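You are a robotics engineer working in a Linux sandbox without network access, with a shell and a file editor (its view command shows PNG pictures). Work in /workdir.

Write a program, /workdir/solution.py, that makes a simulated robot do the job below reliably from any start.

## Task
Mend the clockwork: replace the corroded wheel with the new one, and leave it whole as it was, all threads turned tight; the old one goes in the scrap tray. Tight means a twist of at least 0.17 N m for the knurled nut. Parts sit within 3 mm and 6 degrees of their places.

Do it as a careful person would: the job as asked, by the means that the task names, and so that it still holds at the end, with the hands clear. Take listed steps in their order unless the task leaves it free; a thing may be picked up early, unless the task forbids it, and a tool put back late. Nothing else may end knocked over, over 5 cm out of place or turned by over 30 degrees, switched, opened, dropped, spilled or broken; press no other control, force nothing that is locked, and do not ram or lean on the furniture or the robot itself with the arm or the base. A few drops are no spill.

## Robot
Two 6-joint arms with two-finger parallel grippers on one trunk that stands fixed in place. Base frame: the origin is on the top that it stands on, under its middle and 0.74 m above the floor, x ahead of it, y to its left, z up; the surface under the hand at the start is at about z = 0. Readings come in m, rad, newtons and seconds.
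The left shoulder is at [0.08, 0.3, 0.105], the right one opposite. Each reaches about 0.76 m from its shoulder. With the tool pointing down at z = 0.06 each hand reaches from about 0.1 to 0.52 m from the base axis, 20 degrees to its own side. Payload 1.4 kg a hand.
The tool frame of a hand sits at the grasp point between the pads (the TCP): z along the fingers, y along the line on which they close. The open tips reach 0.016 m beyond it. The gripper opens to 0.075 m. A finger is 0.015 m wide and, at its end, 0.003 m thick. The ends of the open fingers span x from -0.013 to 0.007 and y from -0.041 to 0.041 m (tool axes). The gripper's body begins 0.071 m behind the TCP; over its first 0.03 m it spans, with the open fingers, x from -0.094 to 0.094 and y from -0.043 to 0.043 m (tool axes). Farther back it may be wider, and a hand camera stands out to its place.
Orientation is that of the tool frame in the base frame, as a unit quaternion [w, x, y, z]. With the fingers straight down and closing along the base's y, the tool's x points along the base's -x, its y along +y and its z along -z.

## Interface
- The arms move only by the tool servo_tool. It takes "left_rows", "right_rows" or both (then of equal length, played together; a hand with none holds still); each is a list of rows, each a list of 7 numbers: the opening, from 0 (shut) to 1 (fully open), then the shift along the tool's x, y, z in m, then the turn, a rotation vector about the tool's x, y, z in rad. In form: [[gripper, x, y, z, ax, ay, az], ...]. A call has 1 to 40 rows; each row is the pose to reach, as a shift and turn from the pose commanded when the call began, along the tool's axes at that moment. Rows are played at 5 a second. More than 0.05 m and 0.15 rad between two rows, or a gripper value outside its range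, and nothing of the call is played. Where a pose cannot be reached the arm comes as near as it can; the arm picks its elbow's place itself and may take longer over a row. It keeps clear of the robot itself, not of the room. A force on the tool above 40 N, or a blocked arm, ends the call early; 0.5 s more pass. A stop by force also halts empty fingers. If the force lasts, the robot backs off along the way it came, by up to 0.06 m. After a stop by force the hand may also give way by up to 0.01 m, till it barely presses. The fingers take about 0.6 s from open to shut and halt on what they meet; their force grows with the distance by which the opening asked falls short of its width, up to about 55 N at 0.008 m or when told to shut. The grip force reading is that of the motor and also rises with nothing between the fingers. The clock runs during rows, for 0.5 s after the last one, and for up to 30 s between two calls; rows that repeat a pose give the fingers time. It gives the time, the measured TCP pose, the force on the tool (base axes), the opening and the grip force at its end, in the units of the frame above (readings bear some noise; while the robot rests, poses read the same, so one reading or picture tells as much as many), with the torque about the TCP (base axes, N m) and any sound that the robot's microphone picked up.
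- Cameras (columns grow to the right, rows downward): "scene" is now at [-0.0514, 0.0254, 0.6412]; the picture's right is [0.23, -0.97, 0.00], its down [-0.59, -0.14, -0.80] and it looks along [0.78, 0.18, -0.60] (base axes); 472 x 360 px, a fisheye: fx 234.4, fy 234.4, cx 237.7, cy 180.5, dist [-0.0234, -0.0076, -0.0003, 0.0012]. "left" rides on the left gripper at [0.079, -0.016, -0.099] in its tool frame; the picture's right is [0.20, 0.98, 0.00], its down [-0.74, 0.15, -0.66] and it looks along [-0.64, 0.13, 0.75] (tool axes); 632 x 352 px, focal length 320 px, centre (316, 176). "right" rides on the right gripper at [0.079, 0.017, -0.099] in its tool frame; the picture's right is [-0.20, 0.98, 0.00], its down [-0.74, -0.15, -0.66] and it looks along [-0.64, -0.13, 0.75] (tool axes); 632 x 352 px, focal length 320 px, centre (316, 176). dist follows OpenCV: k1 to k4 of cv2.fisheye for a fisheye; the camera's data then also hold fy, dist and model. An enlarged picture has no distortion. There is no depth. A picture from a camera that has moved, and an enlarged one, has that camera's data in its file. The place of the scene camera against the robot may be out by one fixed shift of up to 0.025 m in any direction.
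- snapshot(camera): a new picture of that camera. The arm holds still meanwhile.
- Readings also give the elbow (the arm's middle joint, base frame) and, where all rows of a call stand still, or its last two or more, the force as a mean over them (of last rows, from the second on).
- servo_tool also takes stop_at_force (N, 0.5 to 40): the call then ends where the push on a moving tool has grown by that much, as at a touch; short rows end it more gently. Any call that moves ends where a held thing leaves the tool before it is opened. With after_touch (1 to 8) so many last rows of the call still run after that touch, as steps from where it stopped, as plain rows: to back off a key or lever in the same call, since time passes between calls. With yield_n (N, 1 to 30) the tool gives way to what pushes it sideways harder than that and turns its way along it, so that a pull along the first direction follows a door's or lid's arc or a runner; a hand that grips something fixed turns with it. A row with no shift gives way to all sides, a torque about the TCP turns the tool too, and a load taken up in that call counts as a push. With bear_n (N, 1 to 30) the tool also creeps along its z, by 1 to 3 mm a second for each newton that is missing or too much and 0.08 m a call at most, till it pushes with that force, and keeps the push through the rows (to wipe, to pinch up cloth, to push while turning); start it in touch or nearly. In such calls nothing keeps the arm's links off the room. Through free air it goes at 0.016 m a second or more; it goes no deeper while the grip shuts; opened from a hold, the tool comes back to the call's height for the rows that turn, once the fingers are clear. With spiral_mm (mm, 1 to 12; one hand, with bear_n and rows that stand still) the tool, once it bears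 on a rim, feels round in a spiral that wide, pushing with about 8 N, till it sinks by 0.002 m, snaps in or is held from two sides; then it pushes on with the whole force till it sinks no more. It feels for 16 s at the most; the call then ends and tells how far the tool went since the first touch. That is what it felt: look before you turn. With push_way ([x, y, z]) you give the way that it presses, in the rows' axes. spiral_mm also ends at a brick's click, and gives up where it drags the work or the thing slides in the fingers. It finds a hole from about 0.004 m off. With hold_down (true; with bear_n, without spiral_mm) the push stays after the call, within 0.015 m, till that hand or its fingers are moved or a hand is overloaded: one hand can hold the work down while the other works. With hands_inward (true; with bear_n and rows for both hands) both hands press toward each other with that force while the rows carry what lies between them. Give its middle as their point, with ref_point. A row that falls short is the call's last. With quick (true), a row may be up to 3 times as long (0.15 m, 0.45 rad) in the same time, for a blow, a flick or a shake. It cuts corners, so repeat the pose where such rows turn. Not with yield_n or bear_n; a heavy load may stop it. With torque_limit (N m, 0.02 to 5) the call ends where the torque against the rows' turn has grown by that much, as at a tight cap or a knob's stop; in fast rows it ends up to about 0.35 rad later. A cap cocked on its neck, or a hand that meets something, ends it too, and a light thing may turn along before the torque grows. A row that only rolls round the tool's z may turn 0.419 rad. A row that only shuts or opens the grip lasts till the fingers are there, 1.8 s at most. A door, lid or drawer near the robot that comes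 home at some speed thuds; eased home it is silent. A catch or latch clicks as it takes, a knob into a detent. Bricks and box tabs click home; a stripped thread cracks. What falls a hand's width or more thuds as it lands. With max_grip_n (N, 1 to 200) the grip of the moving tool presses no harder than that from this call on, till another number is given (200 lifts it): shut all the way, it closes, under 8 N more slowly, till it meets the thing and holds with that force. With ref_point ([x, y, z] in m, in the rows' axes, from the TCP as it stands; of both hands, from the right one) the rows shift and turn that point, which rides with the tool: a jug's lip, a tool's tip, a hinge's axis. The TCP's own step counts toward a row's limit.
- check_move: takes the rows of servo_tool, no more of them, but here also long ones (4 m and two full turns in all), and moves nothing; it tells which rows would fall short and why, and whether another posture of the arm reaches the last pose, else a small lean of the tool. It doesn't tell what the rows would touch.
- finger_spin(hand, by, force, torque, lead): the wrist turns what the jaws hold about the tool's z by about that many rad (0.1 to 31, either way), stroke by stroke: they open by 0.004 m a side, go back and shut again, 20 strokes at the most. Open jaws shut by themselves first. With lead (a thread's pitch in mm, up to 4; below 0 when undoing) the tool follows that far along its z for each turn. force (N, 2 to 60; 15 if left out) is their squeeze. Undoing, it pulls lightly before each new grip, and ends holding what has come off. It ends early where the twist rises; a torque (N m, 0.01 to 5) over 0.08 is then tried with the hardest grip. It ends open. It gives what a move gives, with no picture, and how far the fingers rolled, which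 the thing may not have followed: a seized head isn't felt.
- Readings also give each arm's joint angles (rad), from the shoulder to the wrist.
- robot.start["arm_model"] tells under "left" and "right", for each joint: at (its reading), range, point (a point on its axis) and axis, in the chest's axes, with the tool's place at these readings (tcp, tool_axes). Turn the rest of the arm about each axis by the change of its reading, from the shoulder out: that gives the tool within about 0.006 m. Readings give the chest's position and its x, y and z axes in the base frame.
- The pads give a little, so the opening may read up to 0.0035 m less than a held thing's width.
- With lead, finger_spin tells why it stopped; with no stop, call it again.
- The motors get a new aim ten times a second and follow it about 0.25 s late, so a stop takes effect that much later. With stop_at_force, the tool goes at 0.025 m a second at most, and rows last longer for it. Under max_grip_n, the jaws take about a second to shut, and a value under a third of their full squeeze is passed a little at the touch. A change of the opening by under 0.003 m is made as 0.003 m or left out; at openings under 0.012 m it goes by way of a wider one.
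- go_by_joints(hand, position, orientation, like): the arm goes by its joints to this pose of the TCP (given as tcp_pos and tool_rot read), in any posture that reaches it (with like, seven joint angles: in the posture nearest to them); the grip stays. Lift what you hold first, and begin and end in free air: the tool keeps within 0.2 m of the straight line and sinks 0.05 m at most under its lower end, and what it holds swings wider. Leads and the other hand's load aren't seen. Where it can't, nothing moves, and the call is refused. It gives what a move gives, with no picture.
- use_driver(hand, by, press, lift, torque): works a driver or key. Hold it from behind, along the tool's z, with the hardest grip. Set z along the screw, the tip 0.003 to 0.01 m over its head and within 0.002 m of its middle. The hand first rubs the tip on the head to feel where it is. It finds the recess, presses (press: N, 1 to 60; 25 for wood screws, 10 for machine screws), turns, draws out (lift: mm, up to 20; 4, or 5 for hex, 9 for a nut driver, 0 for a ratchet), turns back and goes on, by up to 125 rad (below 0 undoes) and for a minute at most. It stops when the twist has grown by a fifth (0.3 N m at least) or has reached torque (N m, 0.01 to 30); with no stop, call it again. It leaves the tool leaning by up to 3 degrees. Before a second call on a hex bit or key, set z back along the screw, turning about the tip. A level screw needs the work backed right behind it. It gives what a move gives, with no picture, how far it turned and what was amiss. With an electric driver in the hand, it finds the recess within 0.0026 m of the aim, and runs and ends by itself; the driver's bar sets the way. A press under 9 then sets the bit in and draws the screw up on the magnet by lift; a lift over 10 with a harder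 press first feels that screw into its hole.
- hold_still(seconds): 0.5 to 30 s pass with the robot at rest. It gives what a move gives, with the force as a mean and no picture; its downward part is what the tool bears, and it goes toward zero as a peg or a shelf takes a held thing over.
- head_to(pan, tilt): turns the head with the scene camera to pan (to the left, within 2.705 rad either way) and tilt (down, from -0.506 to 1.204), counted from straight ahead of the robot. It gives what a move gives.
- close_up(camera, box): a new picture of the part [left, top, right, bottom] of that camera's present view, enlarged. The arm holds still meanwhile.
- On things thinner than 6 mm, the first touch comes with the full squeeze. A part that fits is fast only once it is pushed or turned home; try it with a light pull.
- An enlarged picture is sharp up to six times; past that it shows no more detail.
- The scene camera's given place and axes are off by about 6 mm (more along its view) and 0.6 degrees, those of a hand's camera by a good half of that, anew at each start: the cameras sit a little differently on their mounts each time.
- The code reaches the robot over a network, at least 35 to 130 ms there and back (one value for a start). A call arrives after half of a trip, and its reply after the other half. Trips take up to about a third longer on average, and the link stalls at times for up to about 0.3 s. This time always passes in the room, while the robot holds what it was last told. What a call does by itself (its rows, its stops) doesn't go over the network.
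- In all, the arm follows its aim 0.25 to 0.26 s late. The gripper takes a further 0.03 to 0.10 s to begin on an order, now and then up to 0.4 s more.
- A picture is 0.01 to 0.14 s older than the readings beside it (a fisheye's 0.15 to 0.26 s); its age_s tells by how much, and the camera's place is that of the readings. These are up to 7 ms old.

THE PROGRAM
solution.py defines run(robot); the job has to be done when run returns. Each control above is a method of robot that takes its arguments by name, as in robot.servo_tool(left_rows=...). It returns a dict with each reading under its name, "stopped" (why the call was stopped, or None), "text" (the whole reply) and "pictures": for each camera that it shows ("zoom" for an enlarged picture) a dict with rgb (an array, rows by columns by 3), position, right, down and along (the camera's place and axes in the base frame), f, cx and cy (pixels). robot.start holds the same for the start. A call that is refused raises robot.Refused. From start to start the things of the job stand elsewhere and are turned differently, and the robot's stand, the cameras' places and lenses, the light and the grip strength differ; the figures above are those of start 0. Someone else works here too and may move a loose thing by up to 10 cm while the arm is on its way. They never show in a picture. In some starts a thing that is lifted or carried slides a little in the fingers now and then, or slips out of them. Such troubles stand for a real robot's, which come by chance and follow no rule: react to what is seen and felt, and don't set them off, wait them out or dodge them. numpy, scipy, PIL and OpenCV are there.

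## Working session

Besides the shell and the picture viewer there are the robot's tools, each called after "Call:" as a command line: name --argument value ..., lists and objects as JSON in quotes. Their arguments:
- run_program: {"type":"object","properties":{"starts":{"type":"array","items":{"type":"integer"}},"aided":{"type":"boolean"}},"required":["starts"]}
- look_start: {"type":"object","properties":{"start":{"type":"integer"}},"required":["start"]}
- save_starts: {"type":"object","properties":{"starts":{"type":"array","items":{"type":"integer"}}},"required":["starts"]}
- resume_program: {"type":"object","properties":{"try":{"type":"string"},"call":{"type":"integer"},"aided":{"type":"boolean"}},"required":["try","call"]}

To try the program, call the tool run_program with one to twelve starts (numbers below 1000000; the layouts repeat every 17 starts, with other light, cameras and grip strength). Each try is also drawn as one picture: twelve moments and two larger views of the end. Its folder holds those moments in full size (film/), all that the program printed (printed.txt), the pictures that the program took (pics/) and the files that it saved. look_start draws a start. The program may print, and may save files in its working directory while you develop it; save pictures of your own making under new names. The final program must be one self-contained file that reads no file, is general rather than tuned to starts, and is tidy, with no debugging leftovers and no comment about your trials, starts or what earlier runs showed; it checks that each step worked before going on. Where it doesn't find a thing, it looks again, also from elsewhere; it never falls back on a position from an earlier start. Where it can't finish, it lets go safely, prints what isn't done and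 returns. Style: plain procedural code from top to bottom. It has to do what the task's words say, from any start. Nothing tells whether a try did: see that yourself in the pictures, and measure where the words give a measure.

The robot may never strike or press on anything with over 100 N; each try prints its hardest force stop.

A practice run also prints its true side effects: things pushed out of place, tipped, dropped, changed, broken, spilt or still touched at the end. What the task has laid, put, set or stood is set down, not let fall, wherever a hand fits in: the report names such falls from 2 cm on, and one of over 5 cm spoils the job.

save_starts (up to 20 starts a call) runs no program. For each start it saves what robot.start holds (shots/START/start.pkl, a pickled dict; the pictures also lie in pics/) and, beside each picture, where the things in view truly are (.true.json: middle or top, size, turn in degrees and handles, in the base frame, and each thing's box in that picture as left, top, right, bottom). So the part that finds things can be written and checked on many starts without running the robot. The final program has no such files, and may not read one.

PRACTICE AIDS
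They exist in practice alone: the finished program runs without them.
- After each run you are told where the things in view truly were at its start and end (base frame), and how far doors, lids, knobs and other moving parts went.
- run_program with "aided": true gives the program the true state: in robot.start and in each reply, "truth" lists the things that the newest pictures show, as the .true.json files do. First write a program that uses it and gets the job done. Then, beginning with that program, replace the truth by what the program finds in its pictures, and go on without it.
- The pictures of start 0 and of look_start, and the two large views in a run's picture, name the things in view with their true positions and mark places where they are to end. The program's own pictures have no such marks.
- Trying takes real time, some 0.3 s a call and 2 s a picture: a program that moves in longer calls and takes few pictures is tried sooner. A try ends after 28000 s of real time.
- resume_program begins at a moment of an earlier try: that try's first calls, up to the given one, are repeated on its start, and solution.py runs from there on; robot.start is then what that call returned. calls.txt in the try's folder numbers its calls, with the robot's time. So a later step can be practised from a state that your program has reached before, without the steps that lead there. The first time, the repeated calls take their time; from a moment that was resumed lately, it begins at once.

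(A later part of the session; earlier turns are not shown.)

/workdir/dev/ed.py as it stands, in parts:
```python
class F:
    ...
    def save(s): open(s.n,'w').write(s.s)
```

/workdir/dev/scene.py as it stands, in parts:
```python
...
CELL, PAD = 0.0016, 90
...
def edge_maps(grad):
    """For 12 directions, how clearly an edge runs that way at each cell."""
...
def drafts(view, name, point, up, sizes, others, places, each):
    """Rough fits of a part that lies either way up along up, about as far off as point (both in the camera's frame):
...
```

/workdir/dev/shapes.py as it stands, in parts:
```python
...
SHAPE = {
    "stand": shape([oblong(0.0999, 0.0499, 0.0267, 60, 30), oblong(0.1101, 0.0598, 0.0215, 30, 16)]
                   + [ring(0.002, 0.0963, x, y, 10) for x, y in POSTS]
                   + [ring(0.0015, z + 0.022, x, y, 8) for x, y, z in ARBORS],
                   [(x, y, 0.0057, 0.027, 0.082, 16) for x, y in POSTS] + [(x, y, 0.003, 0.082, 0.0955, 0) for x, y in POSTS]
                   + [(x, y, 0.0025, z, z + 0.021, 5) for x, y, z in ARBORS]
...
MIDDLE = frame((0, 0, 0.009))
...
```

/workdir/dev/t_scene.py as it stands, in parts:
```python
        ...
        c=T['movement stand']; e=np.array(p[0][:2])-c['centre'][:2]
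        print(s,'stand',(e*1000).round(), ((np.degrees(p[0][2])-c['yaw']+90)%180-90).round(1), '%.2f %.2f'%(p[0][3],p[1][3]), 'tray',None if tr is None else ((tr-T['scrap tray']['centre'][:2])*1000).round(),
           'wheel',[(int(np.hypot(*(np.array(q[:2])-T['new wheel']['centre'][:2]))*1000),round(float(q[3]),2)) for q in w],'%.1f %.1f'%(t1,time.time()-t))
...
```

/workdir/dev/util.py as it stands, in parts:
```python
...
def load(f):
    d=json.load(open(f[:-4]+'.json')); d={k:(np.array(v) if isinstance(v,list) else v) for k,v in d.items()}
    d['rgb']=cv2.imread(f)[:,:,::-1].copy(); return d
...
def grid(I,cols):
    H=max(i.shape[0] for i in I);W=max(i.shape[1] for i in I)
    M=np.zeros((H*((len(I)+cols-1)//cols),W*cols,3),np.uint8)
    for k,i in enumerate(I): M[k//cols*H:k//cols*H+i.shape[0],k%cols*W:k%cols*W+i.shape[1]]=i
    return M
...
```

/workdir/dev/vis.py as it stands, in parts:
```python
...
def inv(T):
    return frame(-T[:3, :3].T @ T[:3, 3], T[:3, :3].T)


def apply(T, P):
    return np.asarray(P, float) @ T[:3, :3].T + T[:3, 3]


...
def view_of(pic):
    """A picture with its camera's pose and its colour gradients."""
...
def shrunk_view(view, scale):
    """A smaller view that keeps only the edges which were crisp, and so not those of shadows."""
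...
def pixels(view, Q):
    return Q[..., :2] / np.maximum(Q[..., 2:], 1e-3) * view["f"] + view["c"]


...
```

```bash
cd /workdir/runs; grep -n -B14 -A3 "MISHAP" 023_start53/trace.txt | sed -n 1,62p | cut -c1-250; cat ../dev/mont.py
```

```text
141-[204 271s] check_move left hand would fall short: row 12, 13 (row 12: the arm would meet the robot's body; short by 0.006 m and 0.0 rad; no clear posture reaches the last pose from here)
142-[205 271s] check_move left hand would fall short: row 13 (row 13: the arm would meet the robot's body; short by 0.03 m and 0.0 rad; no clear posture reaches the last pose from here)
143-[206 271s] check_move left hand would fall short: row 11, 12, 13 (row 11: joint 4 at its end (1 is at the shoulder); short by 0.062 m and 4.8 rad; no clear posture reaches the last pose from here)
144-[207 271s] check_move left hand would fall short: row 10, 11, 12, 13 (row 10: joint 4 at its end (1 is at the shoulder); short by 0.068 m and 5.236 rad; no clear posture reaches the last pose from here; it does with the tool turned by [-0.209, -0
145-[208 271s] check_move left hand would fall short: row 13 (row 13: the arm would meet the robot's body; short by 0.004 m and 0.0 rad; no clear posture reaches the last pose from here; it does with the tool turned by [-0.035, 0.244, -0.087] rad abo
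146-[209 271s] check_move every row is in reach
147-[209 271s] take new wheel left [ 0.0041  0.      0.0298 -3.0421 -0.4005  0.4598] aside -0.19
148-[211 278s] v049 new wheel  s 0.81 n 162 d [-4.9 -1.1  3.6] [ 0.8  0.1 -0.1]
149-[213 280s] v050 new wheel  s 0.80 n 246 d [-0.7 -0.1  0.7] [-0.1  0.2  0.3]
150-[215 281s] v051 new wheel  s 0.76 n 240 d [-0.2  0.8 -0.8] [ 0.   0.  -0.1]
151-[217 283s] v052 new wheel  s 0.72 n 218 d [-0.4  1.  -0. ] [ 0.1  0.  -0.1]
152-[220 285s] shut on new wheel left stand-frame [ -15.  -410.4   38.5] lag [-0.8  0.5  8.7] tilt [ -2.4 -17.8] q6 -0.13 F [0.1 3.2 0.2] M [ 0.   -0.03  0.  ] w 0.0128
153-[222 287s] v053 new wheel  s 0.77 n 180 d [-0.4 -0.1  0.5] [-0.   0.1  0. ]
154-[223 288s] servo_tool left hand out of reach, approached as far as the arm can: row 3 (row 3: the arm would meet the other arm; short by 0.019 m and 0.0 rad)
155:[224 289s] MISHAP new wheel the arm fell short
156-[227 295s] v054 new wheel  s 0.73 n 180 d [0.1 0.  0.1] [-0.1 -0.1  0. ]
157-[229 298s] down left stand-frame [-305.6  162.8   32.4] lag [-1.3  0.5  4.4] tilt [10.1 13.6] q6 0.37 F [-0.8 -0.7  7.1] M [-0.05  0.15  0.02] w 0.0128
158-[230 299s] down left stand-frame [-305.   162.7   32.2] lag [-0.8  0.2  7.2] tilt [10.2 13.6] q6 0.37 F [-0.2 -0.1  7.7] M [-0.05  0.17  0.  ] w 0.0128
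--
184-[271 326s] v072 stand left s 0.68 n 353 d [ 0.1  0.4 -0.2] [ 0. -0.  0.]
185-[271 326s] thread new wheel above -3.9 off 0.2 [ 0.2 -0. ] [-0. -0.  0.] lag [ 0.1 -0.9 -0. ]
186-[273 328s] v073 new wheel  s 0.78 n 169 d [ 0. -0.  0.] [-0.   0.   0.1]
187-[274 328s] v074 stand left s 0.69 n 329 d [ 0.2 -0.4 -0.3] [-0.1 -0.  -0. ]
188-[274 328s] pressed left stand-frame [-11.3 -14.1  68.5] lag [-0.1 -1.2  6.4] tilt [ 0.6 -0.4] q6 0.39 F [ 0.3 -0.9  3.4] M [0.05 0.03 0.  ] w 0.0128
189-[278 331s] v075 stand left s 0.63 n 560 d [-0.7 -0.1  0.4] [-0.   0.  -0.1]
190-[279 331s] v076 new wheel  s 0.73 n 216 d [ 0.2  0.  -0.3] [ 0.4 -0.8  0.2]
191-[279 331s] seated new wheel [-0.1  0.   0.4] [ 0.4 -0.1]
192-[279 331s] ===== put_back third wheel
193-[281 333s] check_move every row is in reach
194-[281 333s] take third wheel left [-0.002   0.      0.0295  0.     -3.1416 -0.    ] aside 0.00
195-[283 335s] v077 third wheel  s 0.85 n 234 d [ 0.2 -0.5 -0.3] [-0.1  0.   0.1]
196-[285 337s] v078 third wheel  s 0.90 n 232 d [ 1.6 -0.2 -0.2] [-0.1 -0.1 -0.1]
197-[287 338s] v079 third wheel  s 0.04 n 213 d [-0.7  0.1 -0.1] [  0.3  -0.9 -61.5]
198:[287 338s] MISHAP third wheel it is not where it was
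199-[298 344s] v080 head stand  s 0.69 n 774 d [-1.3  0.1 -1.2] [  1.2  -0.1 178.5]
200-[298 344s] search third wheel last [0.2997 0.3534 0.0005] suspects [[0.409, 0.126], [0.334, 0.428], [0.484, 0.098], [0.433, 0.074], [0.529, 0.063], [0.199, 0.588], [0.46, 0.15], [0.401, 0.202], [0.359, 0.164], [0.255, 0.583], [0.134, 0.623], [0.1
201-[299 344s] check_move every row is in reach
--
307-[453 460s] pressed left stand-frame [ -0.2  -2.4 103.8] lag [1.6 1.8 6.1] tilt [2.1 1.2] q6 1.21 F [-2.2  1.3  2.7] M [0.34 0.3  0.  ] w 0.0528
308-[457 463s] v151 stand left s 0.49 n 655 d [ 1.  -1.3 -0.7] [0.6 0.6 0.4]
309-[458 463s] v152 bridge  s 0.76 n 205 d [-0.1 -0.  -0.4] [ 0.1  0.2 -0.3]
310-[458 463s] seated bridge [-0.3  0.4  0.2] [-0.6  0.2]
311-[458 463s] ===== put_back first nut
312-[460 465s] check_move every row is in reach
313-[460 465s] take first nut left [-0.0005  0.      0.02    1.5048 -2.6064 -0.1131] aside -0.78
314-[462 468s] v153 first nut  s 0.78 n 262 d [-0.3  3.4 -0.4] [ 2.2 -1.2 10.8]
315-[464 470s] v154 first nut  s 0.79 n 264 d [-1.  -2.1 -0.1] [-0.7  0.6  0.3]
316-[466 471s] v155 first nut  s 0.76 n 265 d [ 0.9 -0.9 -0.1] [-0.2 -0.1 -0.4]
317-[468 473s] v156 first nut  s 0.70 n 264 d [-0.3 -0.4 -0.2] [-0.1  0.2  0.3]
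318-[471 475s] shut on first nut left stand-frame [-170.6   18.9   17.9] lag [-3.4 -3.7 -1.5] tilt [ 4.5 -9.3] q6 -0.71 F [-1.  -0.2  0.5] M [-0.07 -0.1  -0.11] w 0.0235
319-[473 477s] v157 first nut  s 0.17 n 180 d [0.6 0.4 0.6] [ 1.4 -1.3  8.9]
320-[473 477s] v158 first nut  s 0.20 n 184 d [ 4.5  4.7 -2.8] [-8.8  8.4  8.2]
321:[473 477s] MISHAP first nut it doesn't show in the fingers
322-[477 484s] v159 first nut  s 0.14 n 183 d [ 0.3 -0.1 -0. ] [-0.4  0.6  0. ]
323-[477 484s] v160 first nut  s 0.25 n 202 d [ 5.1  2.3 -2.7] [-11.9  11.8   2.3]
324:[477 484s] MISHAP first nut it doesn't show in the fingers
325-[480 490s] v161 first nut  s 0.13 n 183 d [ 0.3 -0.2 -0.1] [-0.3  0.9 -0.1]
326-[480 490s] v162 first nut  s 0.24 n 202 d [ 5.4  2.8 -3.2] [-11.6  12.    1.8]
327:[480 490s] MISHAP first nut it doesn't show in the fingers
328-[483 495s] v163 first nut  s 0.12 n 186 d [ 0.5 -0.6  0. ] [-0.8 -0.   4.3]
329-[483 495s] v164 first nut  s 0.20 n 199 d [ 5.9  4.4 -4. ] [-13.4  13.4   4.4]
330:[483 495s] MISHAP first nut it doesn't show in the fingers
import sys,cv2,numpy as np,glob
# mont.py out cols scale files...
out,cols,sc=sys.argv[1],int(sys.argv[2]),float(sys.argv[3])
I=[]
for f in sys.argv[4:]:
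    im=cv2.imread(f); im=cv2.resize(im,None,fx=sc,fy=sc,interpolation=cv2.INTER_AREA if sc<1 else cv2.INTER_CUBIC)
    cv2.putText(im,f.split('/')[-1][:-4],(3,12),0,0.45,(0,255,255),1); I.append(im)
H=max(i.shape[0] for i in I);W=max(i.shape[1] for i in I)
M=np.zeros((H*((len(I)+cols-1)//cols),W*cols,3),np.uint8)
for k,i in enumerate(I): M[k//cols*H:k//cols*H+i.shape[0],k%cols*W:k%cols*W+i.shape[1]]=i
cv2.imwrite('/workdir/pics/'+out+'.png',M); print(M.shape)
```

```bash
cd /workdir/runs; python3 ../dev/mont.py m 3 0.7 023_start57/v01{0,2}.jpg 023_start57/v021.jpg 023_start53/v15{6,7,9}.jpg
```

```text
(492, 1326, 3)
```

View /workdir/pics/m.png

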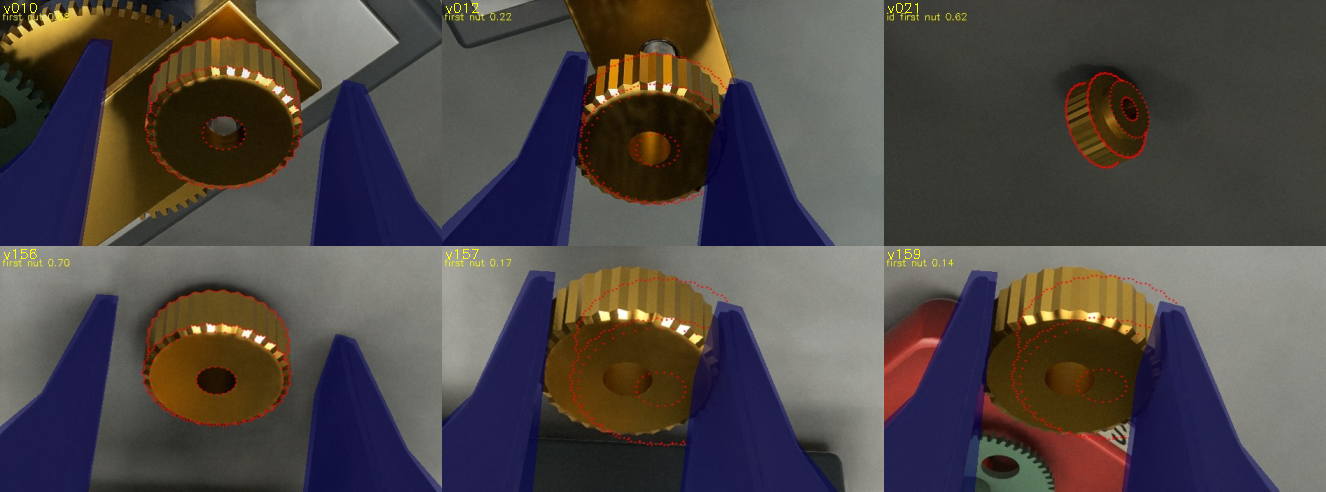

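```bash
cd /workdir/runs; cat > ../dev/lg.py <<'E'
import pickle,sys,numpy as np
np.set_printoptions(precision=4,suppress=True,linewidth=200)
L=pickle.load(open(f'/workdir/runs/{sys.argv[1]}/log.pkl','rb')); h=sys.argv[2]
for n,name,k,r,t in L[int(sys.argv[3])-1:int(sys.argv[4])]:
    if name in('close_up','snapshot','check_move'): continue
    rows=k.get(h+'_rows'); 
    print(n,name,'%.1f'%r['time_s'],len(rows) if rows else '',(np.array(rows[-1])*[75,1e3,1e3,1e3,57.3,57.3,57.3]).round(1) if rows else '','->',(np.array(r[h+'_tcp_pos'])*1e3).round(1),'F',r[h+'_wrist_force'],'w',r[h+'_grip_width'],r['stopped'] or '')
E
python3 ../dev/lg.py 023_start53 left 465 473; for s in 51 56; do grep -A22 -m1 -B3 MISHAP 023_start$s/trace.txt | grep -v "in reach" | cut -c1-260; echo; done; grep -B6 -A8 MISHAP 023_start55/trace.txt | cut -c1-200
```

```text
465 servo_tool 471.1 2 [39.   1.7 -1.2 24.9  0.   0.9  0. ] -> [288.6 251.   41.8] F [-0.8, 0.9, 0.8] w 0.0389 
467 servo_tool 472.6 3 [39.   0.2 -1.7 20.1  0.2  0.1 -0. ] -> [288.7 246.5  20.7] F [0.7, 0.7, 0.9] w 0.0389 
469 servo_tool 473.6 1 [39.   1.1  0.  -0.3 -0.   0.   0. ] -> [288.6 246.9  20.8] F [0.7, 0.3, 0.7] w 0.0389 
470 servo_tool 474.3 1 [39.   0.8 -0.1 -0.2 -0.   0.   0. ] -> [287.5 247.2  21. ] F [1.3, -0.8, 0.9] w 0.0389 
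471 servo_tool 475.3 1 [0. 0. 0. 0. 0. 0. 0.] -> [283.6 245.2  19.7] F [-1.0, -0.2, 0.5] w 0.0235 
472 servo_tool 476.9 4 [  0.   -6.9  -4.3 -30.9   1.2  -0.4   0.5] -> [281.3 245.5  50.4] F [-3.2, 0.6, -1.8] w 0.0235 
[262 312s] take escape wheel left [-0.002   0.      0.0295  2.9025 -1.2022 -0.    ] aside 0.01
[264 314s] v089 escape wheel  s 0.86 n 190 d [-1.   0.5 -0.9] [ 0.2 -0.2  0.1]
[266 316s] v090 escape wheel  s 0.03 n 182 d [-2.  -0.3  0.2] [ 0.3 -1.4 15.1]
[266 316s] MISHAP escape wheel it is not where it was
[277 322s] v091 head stand  s 0.70 n 937 d [-0.5 -0.9 -0.3] [ -1.4   0.3 179.9]
[277 322s] search escape wheel last [0.2887 0.1104 0.0044] suspects [[0.27, 0.401], [0.226, 0.361], [0.18, 0.62], [0.212, 0.29], [0.244, 0.66], [0.23, 0.572], [0.274, 0.457], [0.302, 0.617], [0.114, 0.642], [0.353, 0.07], [0.126, 0.586], [0.265, 0.31], [0.204,
[284 333s] v092 id escape wheel left s 0.17 n 169 d [-3.7 -0.4 -3.2] [-0.2  8.8 29.6]
[285 333s] v093 id escape wheel left s 0.06 n 173 d [-2.7 -5.8 32. ] [ 78.6 -51.3 -41.2]
[289 341s] v094 id escape wheel left s 0.18 n 182 d [-0.5 -7.   6. ] [159.2 -34.4   0.5]
[293 346s] v095 id escape wheel left s 0.15 n 182 d [-8.6  5.3  5.6] [51.3 37.3 38.5]
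[297 351s] v096 id escape wheel left s 0.31 n 175 d [ 5.3 20.6  9.2] [-129.2   38.5    0.6]
[301 355s] v097 id escape wheel left s 0.60 n 191 d [2.4 9.5 0.6] [ 0.2 -9.2 11.1]
[302 355s] v098 id escape wheel left s 0.12 n 170 d [  6.7 -15.9  -1.2] [-14.3 -13.7  30.2]
[306 361s] v099 id escape wheel left s 0.35 n 191 d [-0.3  8.8  0.3] [ 0.3 -0.1 46.7]
[313 369s] v100 id escape wheel left s 0.20 n 70 d [ 8.8  6.8 -5.6] [-103.     7.7    4.3]
[317 373s] v101 id escape wheel left s 0.17 n 179 d [ -0.6 -10.2 -10. ] [-19.8  12.2  24.3]

[186 260s] take new wheel left [-0.002   0.      0.0295  2.4924  1.9125  0.    ] aside 0.03
[188 265s] v048 new wheel  s 0.91 n 252 d [-4.  -0.9  2.1] [0.4 1.8 0.2]
[190 267s] v049 new wheel  s 0.05 n 245 d [-2.6  0.1 -0.1] [-0.6  1.   6.1]
[190 267s] MISHAP new wheel it is not where it was
[201 273s] v050 head stand  s 0.69 n 599 d [ 0.8 -0.2 -0.6] [  0.2   1.  179.2]
[201 273s] search new wheel last [ 0.1741 -0.0084  0.0059] suspects [[0.345, 0.273], [0.284, 0.247], [0.065, -0.238], [0.138, -0.057], [0.303, 0.194], [0.103, -0.468], [0.359, 0.327], [0.132, -0.535], [0.262, 0.606], [0.25, 0.175], [0.071, -0.294], [0.079, -0.
[203 280s] v051 stand right s 0.68 n 222 d [-11.9 -16.2   3.9] [ 1.9  2.5 -0.3]
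[207 283s] v052 id new wheel right s 0.47 n 240 d [0.  7.6 6.8] [ 49.9 -15.   27.6]
[212 292s] v053 id new wheel left s 0.22 n 180 d [-14.9  28.8   8.8] [ 3.  15.8 45.9]
[216 295s] v054 id new wheel left s 0.17 n 159 d [ 1.5 13.6 18. ] [128.8 -80.3  17.3]
[217 295s] v055 id new wheel left s 0.39 n 235 d [-16.5  35.1  36.1] [-7.9 13.  14.2]
[218 295s] v056 id new wheel left s 0.51 n 252 d [ 7.  31.8 -3.6] [-1.9 -0.5 89.8]
[222 306s] v057 id new wheel left s 0.52 n 236 d [ 3.3 13.1 -3.2] [-0.7 -0.8 67.5]
[226 312s] v058 id new wheel left s 0.15 n 248 d [ 22.2 -19.6   4.6] [  6.6 -15.4  12.2]
[227 312s] v059 id new wheel left s 0.18 n 246 d [  2.9 -17.7  28.1] [-116.7    2.1   13.5]
[231 322s] v060 id new wheel left s 0.56 n 250 d [  2.1  18.5 -25.8] [ 56.1 -26.7  20.4]
[235 329s] v061 id new wheel left s 0.68 n 252 d [  1.6 -29.5  18.8] [157.3 -87.3  -0.7]
[236 329s] v062 id new wheel left s 0.18 n 249 d [ 0.2 -1.6 18.5] [-130.6  122.2   10. ]
[237 329s] v063 id new wheel left s 0.73 n 243 d [-30.7  -8.3  11.4] [179.   -7.6  -8.2]

[322 355s] v111 bridge  s 0.84 n 210 d [ 0.4 -0.3 -0.2] [0.2 0.1 0. ]
[324 356s] v112 bridge  s 0.83 n 206 d [-0.3 -0.5  0.1] [-0.2 -0.2 -0.1]
[326 357s] v113 bridge  s 0.81 n 201 d [ 0.  -0.4  0.3] [-0.4 -0.1  0. ]
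[328 360s] shut on bridge left stand-frame [-272.9  -72.7   20.7] lag [0.5 0.5 0. ] tilt [1.  0.3] q6 -0.46 F [0.5 0.1 0.2] M [-0.06  0.02 -0.03] w 0.0528
[329 362s] STOPPED servo_tool stopped in row 4 (left hand): the held thing left the tool; the commanded pose is now the measured one
[329 362s] servo_tool stopped in row 4 (left hand): the held thing left the tool; the commanded pose is now the measured one
[329 362s] MISHAP bridge the arm was stopped
[341 367s] v114 head stand  s 0.60 n 1054 d [ 1.3 -0.7 -0.1] [   0.7   -0.5 -180. ]
[341 367s] search bridge last [0.2596 0.3649 0.052 ] suspects [[0.342, 0.111], [0.255, 0.367], [0.383, 0.031], [0.398, 0.113], [0.391, 0.193], [0.271, 0.426], [0.249, 0.311], [0.263, 0.62], [0.346, 0.
[342 367s] check_move every row is in reach
[344 372s] v115 id bridge left s 0.75 n 172 d [3.6 0.2 7.8] [ 5.  -2.7 -0.2]
[344 372s] found bridge [ 0.2629  0.3691 -0.0081  0.0604 -0.0139 -1.7653] stand [ 0.3309  0.0916  0.     -0.     -0.     -1.5815] tray [0.4047 0.4263]
[345 372s] check_move every row is in reach
[345 372s] take bridge left [-0.002   0.      0.0225 -2.2214  2.2214  0.    ] aside -0.52
[347 387s] v116 bridge  s 0.90 n 197 d [4.2 1.6 6.4] [-1.  -1.4 -0.2]
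```

```bash
cd /workdir/runs; grep -E "found|MISHAP|search|id .* s 0\.[4-9]" 023_start51/trace.txt 023_start56/trace.txt | cut -c14-150; python3 ../dev/mont.py m 4 0.5 023_start51/v{092,097,099}.jpg 023_start56/v0{52,56,60,61,63}.jpg
```

```text
race.txt:[15 9s] search new wheel last [0.2222 0.3426 0.    ] suspects []
race.txt:[15 9s] found new wheel [ 0.2114  0.1037 -0.0007 -0.0903  0.0966  0.8316] stand [ 0.2222  0.3426  0.     -0.     -0.     -1.7419
race.txt:[266 316s] MISHAP escape wheel it is not where it was
race.txt:[277 322s] search escape wheel last [0.2887 0.1104 0.0044] suspects [[0.27, 0.401], [0.226, 0.361], [0.18, 0.62], [0.212, 0.29],
race.txt:[301 355s] v097 id escape wheel left s 0.60 n 191 d [2.4 9.5 0.6] [ 0.2 -9.2 11.1]
race.txt:[342 398s] v111 id escape wheel left s 0.46 n 185 d [  7.5 -32.6  22.4] [176.1 -35.8   9.8]
race.txt:[351 412s] MISHAP escape wheel it is nowhere to be seen
race.txt:[361 421s] search escape wheel last [0.2887 0.1104 0.0044] suspects [[0.268, 0.401], [0.242, 0.66], [0.226, 0.362], [0.202, 0.60
race.txt:[387 450s] v120 id escape wheel left s 0.73 n 189 d [  2.1 -16.3  -5.1] [-1.3  0.1 33.4]
race.txt:[394 456s] v124 id escape wheel left s 0.90 n 186 d [ 16.6 -48.7  38.3] [171.4 -50.9   7.3]
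race.txt:[435 502s] MISHAP escape wheel it is nowhere to be seen
race.txt:[445 507s] search escape wheel last [0.2887 0.1104 0.0044] suspects [[0.27, 0.401], [0.242, 0.66], [0.226, 0.364], [0.182, 0.618
race.txt:[527 596s] v158 id escape wheel left s 0.81 n 173 d [ 1.9 42.7 32.8] [165.  -14.4   4.5]
race.txt:[527 596s] found escape wheel [ 0.3496  0.074   0.0045 -0.0003  0.0303  2.2064] stand [ 0.2222  0.3426  0.     -0.     -0.     -
race.txt:[14 9s] search new wheel last [0.2855 0.2314 0.    ] suspects []
race.txt:[14 9s] found new wheel [ 0.1768 -0.0052  0.0038 -0.0101 -0.0079  0.6556] stand [ 0.2855  0.2314  0.     -0.     -0.     -1.956 
race.txt:[190 267s] MISHAP new wheel it is not where it was
race.txt:[201 273s] search new wheel last [ 0.1741 -0.0084  0.0059] suspects [[0.345, 0.273], [0.284, 0.247], [0.065, -0.238], [0.138, -0
race.txt:[207 283s] v052 id new wheel right s 0.47 n 240 d [0.  7.6 6.8] [ 49.9 -15.   27.6]
race.txt:[218 295s] v056 id new wheel left s 0.51 n 252 d [ 7.  31.8 -3.6] [-1.9 -0.5 89.8]
race.txt:[222 306s] v057 id new wheel left s 0.52 n 236 d [ 3.3 13.1 -3.2] [-0.7 -0.8 67.5]
race.txt:[231 322s] v060 id new wheel left s 0.56 n 250 d [  2.1  18.5 -25.8] [ 56.1 -26.7  20.4]
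race.txt:[235 329s] v061 id new wheel left s 0.68 n 252 d [  1.6 -29.5  18.8] [157.3 -87.3  -0.7]
race.txt:[237 329s] v063 id new wheel left s 0.73 n 243 d [-30.7  -8.3  11.4] [179.   -7.6  -8.2]
race.txt:[237 329s] found new wheel [0.3061 0.3182 0.0377 0.2958 1.2617 2.5554] stand [ 0.2855  0.2314  0.     -0.     -0.     -1.956 ] t
race.txt:[240 338s] MISHAP new wheel it is not where it was
race.txt:[250 343s] search new wheel last [0.3061 0.3182 0.0377] suspects [[0.345, 0.273], [0.284, 0.247], [0.063, -0.234], [0.138, -0.05
race.txt:[269 364s] v072 id new wheel left s 0.88 n 172 d [-15.2  20.6  23.3] [-116.    31.3  -80.3]
race.txt:[274 370s] v074 id new wheel left s 0.74 n 238 d [  1.8 -14.1   0.3] [ 2.4  7.5 63.1]
race.txt:[280 379s] v077 id new wheel left s 0.43 n 226 d [25.1 32.8 44.8] [ 7.9 13.3 68.7]
race.txt:[294 396s] v080 id new wheel right s 0.47 n 240 d [0.5 1.7 3.8] [-2.  -0.6 17.7]
race.txt:[295 396s] v081 id new wheel right s 0.51 n 186 d [  4.8 -13.4   2.7] [ 0.1 -0.9 14. ]
race.txt:[324 442s] v090 id new wheel right s 0.50 n 250 d [-17.8   8.8  56.7] [-128.9    9.7  -37.6]
race.txt:[339 461s] v096 id new wheel right s 0.86 n 236 d [-25.9   9.4  19. ] [-178.   -22.6    1.3]
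race.txt:[344 468s] MISHAP new wheel it is nowhere to be seen
race.txt:[354 474s] search new wheel last [0.3061 0.3182 0.0377] suspects [[0.345, 0.274], [0.284, 0.247], [0.063, -0.242], [0.138, -0.05
race.txt:[359 479s] v100 id new wheel left s 0.51 n 21 d [22.7 27.3 58.6] [ 92.1 -90.8  95.5]
race.txt:[360 479s] v101 id new wheel left s 0.43 n 250 d [-4.8  8.8  5.5] [-0.2 -2.1 59.9]
race.txt:[396 524s] v112 id new wheel right s 0.47 n 240 d [0.5 1.7 4.2] [-3.   0.4 61. ]
race.txt:[401 537s] v113 id new wheel left s 0.50 n 244 d [ 4.  15.7 -0.3] [-0.9 -0.8 67.2]
race.txt:[448 588s] v123 id new wheel left s 0.42 n 243 d [52.9 31.2  0.2] [ 0.1  0.  51.8]
race.txt:[449 588s] v124 id new wheel left s 0.60 n 195 d [48.6 23.4  0.9] [ 0.  -1.9 29.2]
race.txt:[454 594s] v126 id new wheel left s 0.70 n 248 d [ 0.8 -1.2  0.3] [-0.  -0.1 53.9]
race.txt:[466 606s] v132 id new wheel left s 0.87 n 247 d [ 13.3 -21.1  38.7] [-103.6   27.6   47.1]
race.txt:[496 649s] v139 id new wheel left s 0.80 n 189 d [ 1.5  8.7 24.9] [-160.7   54.7    3.9]
race.txt:[500 653s] v140 id new wheel left s 0.81 n 223 d [-33.6  18.5   7.3] [ -1.2   9.  -14.1]
race.txt:[522 686s] v144 id new wheel right s 0.83 n 252 d [48.6 25.7  0.3] [ 0.1 -0.4  2.1]
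race.txt:[523 686s] v145 id new wheel right s 0.83 n 250 d [-25.8  -3.8  -0.3] [-1.4 -2.4 73.7]
race.txt:[528 696s] v146 id new wheel left s 0.87 n 245 d [-0.4  1.3 21.2] [166.8 -53.5   0.1]
race.txt:[533 704s] v147 id new wheel right s 0.83 n 251 d [ 1.5 -3.5 10.1] [-116.3   70.2   50.7]
race.txt:[533 704s] found new wheel [ 0.1386 -0.0548  0.0005 -0.0049  0.0022  2.2313] stand [ 0.2855  0.2314  0.     -0.     -0.     -1.9
(352, 1264, 3)
```

View /workdir/pics/m.png

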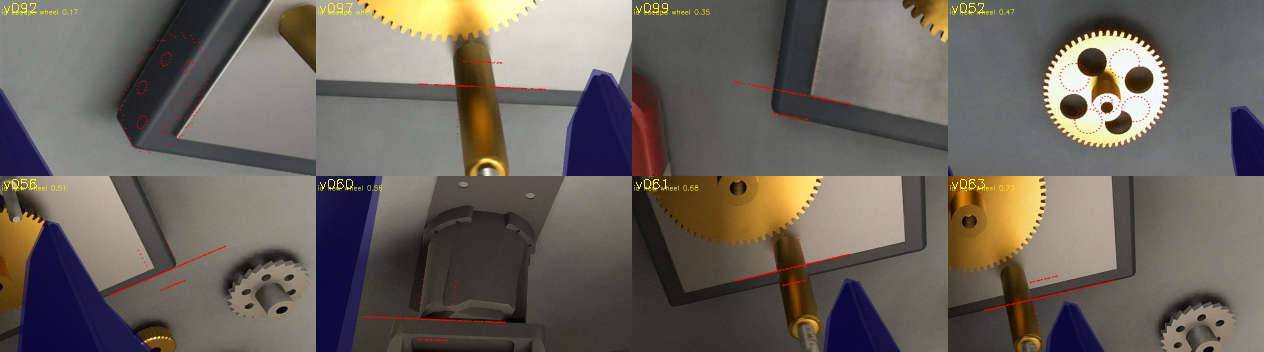

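```bash
cd /workdir/runs; sed -n 277,284p 023_start51/calls.txt | cut -c1-150; grep -n "^\[2\(7[7-9]\|8[0-4]\) " 023_start51/trace.txt | cut -c1-520; ls 023_start51/pics | grep png | sed -n '95,135p' | xargs
```

```text
277 323.3 s close_up
278 325.6 s check_move
279 329.3 s servo_tool
280 329.4 s close_up
281 331.6 s check_move
282 333.0 s servo_tool
283 333.0 s close_up
284 335.1 s close_up
181:[277 322s] v091 head stand  s 0.70 n 937 d [-0.5 -0.9 -0.3] [ -1.4   0.3 179.9]
182:[277 322s] search escape wheel last [0.2887 0.1104 0.0044] suspects [[0.27, 0.401], [0.226, 0.361], [0.18, 0.62], [0.212, 0.29], [0.244, 0.66], [0.23, 0.572], [0.274, 0.457], [0.302, 0.617], [0.114, 0.642], [0.353, 0.07], [0.126, 0.586], [0.265, 0.31], [0.204, 0.084], [0.338, 0.66], [0.294, 0.51], [0.129, 0.53]]
183:[278 322s] check_move every row is in reach
184:[281 329s] check_move every row is in reach
185:[284 333s] v092 id escape wheel left s 0.17 n 169 d [-3.7 -0.4 -3.2] [-0.2  8.8 29.6]
285_left.png 288_zoom.png 289_left.png 293_left.png 294_zoom.png 298_zoom.png 300_zoom.png 304_scene.png 305_zoom.png 306_zoom.png 307_zoom.png 308_zoom.png 309_zoom.png 310_zoom.png 311_zoom.png 314_zoom.png 317_zoom.png 318_zoom.png 319_zoom.png 323_zoom.png 324_zoom.png 327_zoom.png 328_zoom.png 331_zoom.png 332_zoom.png 335_zoom.png 336_zoom.png 337_zoom.png 341_zoom.png 342_zoom.png 345_zoom.png 348_zoom.png 349_zoom.png 352_zoom.png 353_zoom.png 356_zoom.png 357_zoom.png 361_zoom.png 362_zoom.png 365_zoom.png 366_zoom.png
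```

```bash
cd /workdir/runs; python3 ../dev/mont.py m 3 0.6 023_start51/pics/{314,317,298}_zoom.png
```

```text
(211, 1137, 3)
```

View /workdir/pics/m.png

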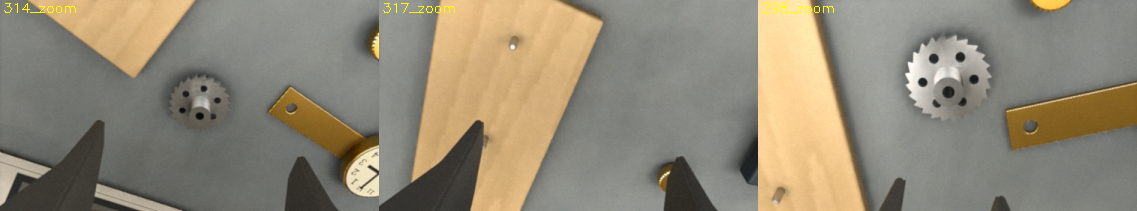

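```bash
cd /workdir/dev; export OMP_NUM_THREADS=1 OPENBLAS_NUM_THREADS=1; cat > t_one.py <<'E'
from ph import *
def case(f,name,pt):
    v=view_of(load('/workdir/runs/'+f)); ci=inv(v['pose']); print(f,'grain %.4f'%v['grain'])
    R=drafts(v,name,apply(ci,pt),ci[:3,2],(0.93,1.04,1.17,1.32,1.5),[],5,2)
    for r in R: print('  %.2f %.2f'%(r['score'],r['even']),pixels(v,apply(r['pose'],MIDDLE[:3,3])).round(),'z %.3f'%r['pose'][2,3],'tilt %d'%np.degrees(np.arccos((v['pose']@r['pose'])[2,2])))
    rough=shrunk_view(v,15*apply(ci,pt)[2]/(v['f']*SHAPE[name]['radius'])); m=np.max(edge_maps(rough['grad']),0)[PAD:-PAD,PAD:-PAD]
    return cv2.resize(np.uint8(np.clip(m*400,0,255)),(474,264),interpolation=cv2.INTER_NEAREST)[...,None].repeat(3,2)
save('m',grid([case('023_start51/pics/314_zoom.png','escape wheel',(0.353,0.07,0.015))],1))
E
python3 t_one.py
```

```text
023_start51/pics/314_zoom.png grain 0.0070
  0.42 0.34 [330. 167.] z 0.248 tilt 11
  0.33 0.18 [331. 167.] z 0.205 tilt 117
  0.67 0.07 [502. 225.] z 0.259 tilt 69
  0.75 0.01 [232. 330.] z 0.268 tilt 46
  0.60 0.01 [541. 177.] z 0.167 tilt 74
  0.60 0.01 [541. 177.] z 0.167 tilt 74
  0.72 0.00 [226. 324.] z 0.257 tilt 133
  0.65 0.00 [532. 177.] z 0.271 tilt 104
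  0.66 0.00 [506. 222.] z 0.267 tilt 110
  0.66 0.00 [553. 191.] z 0.272 tilt 105
```

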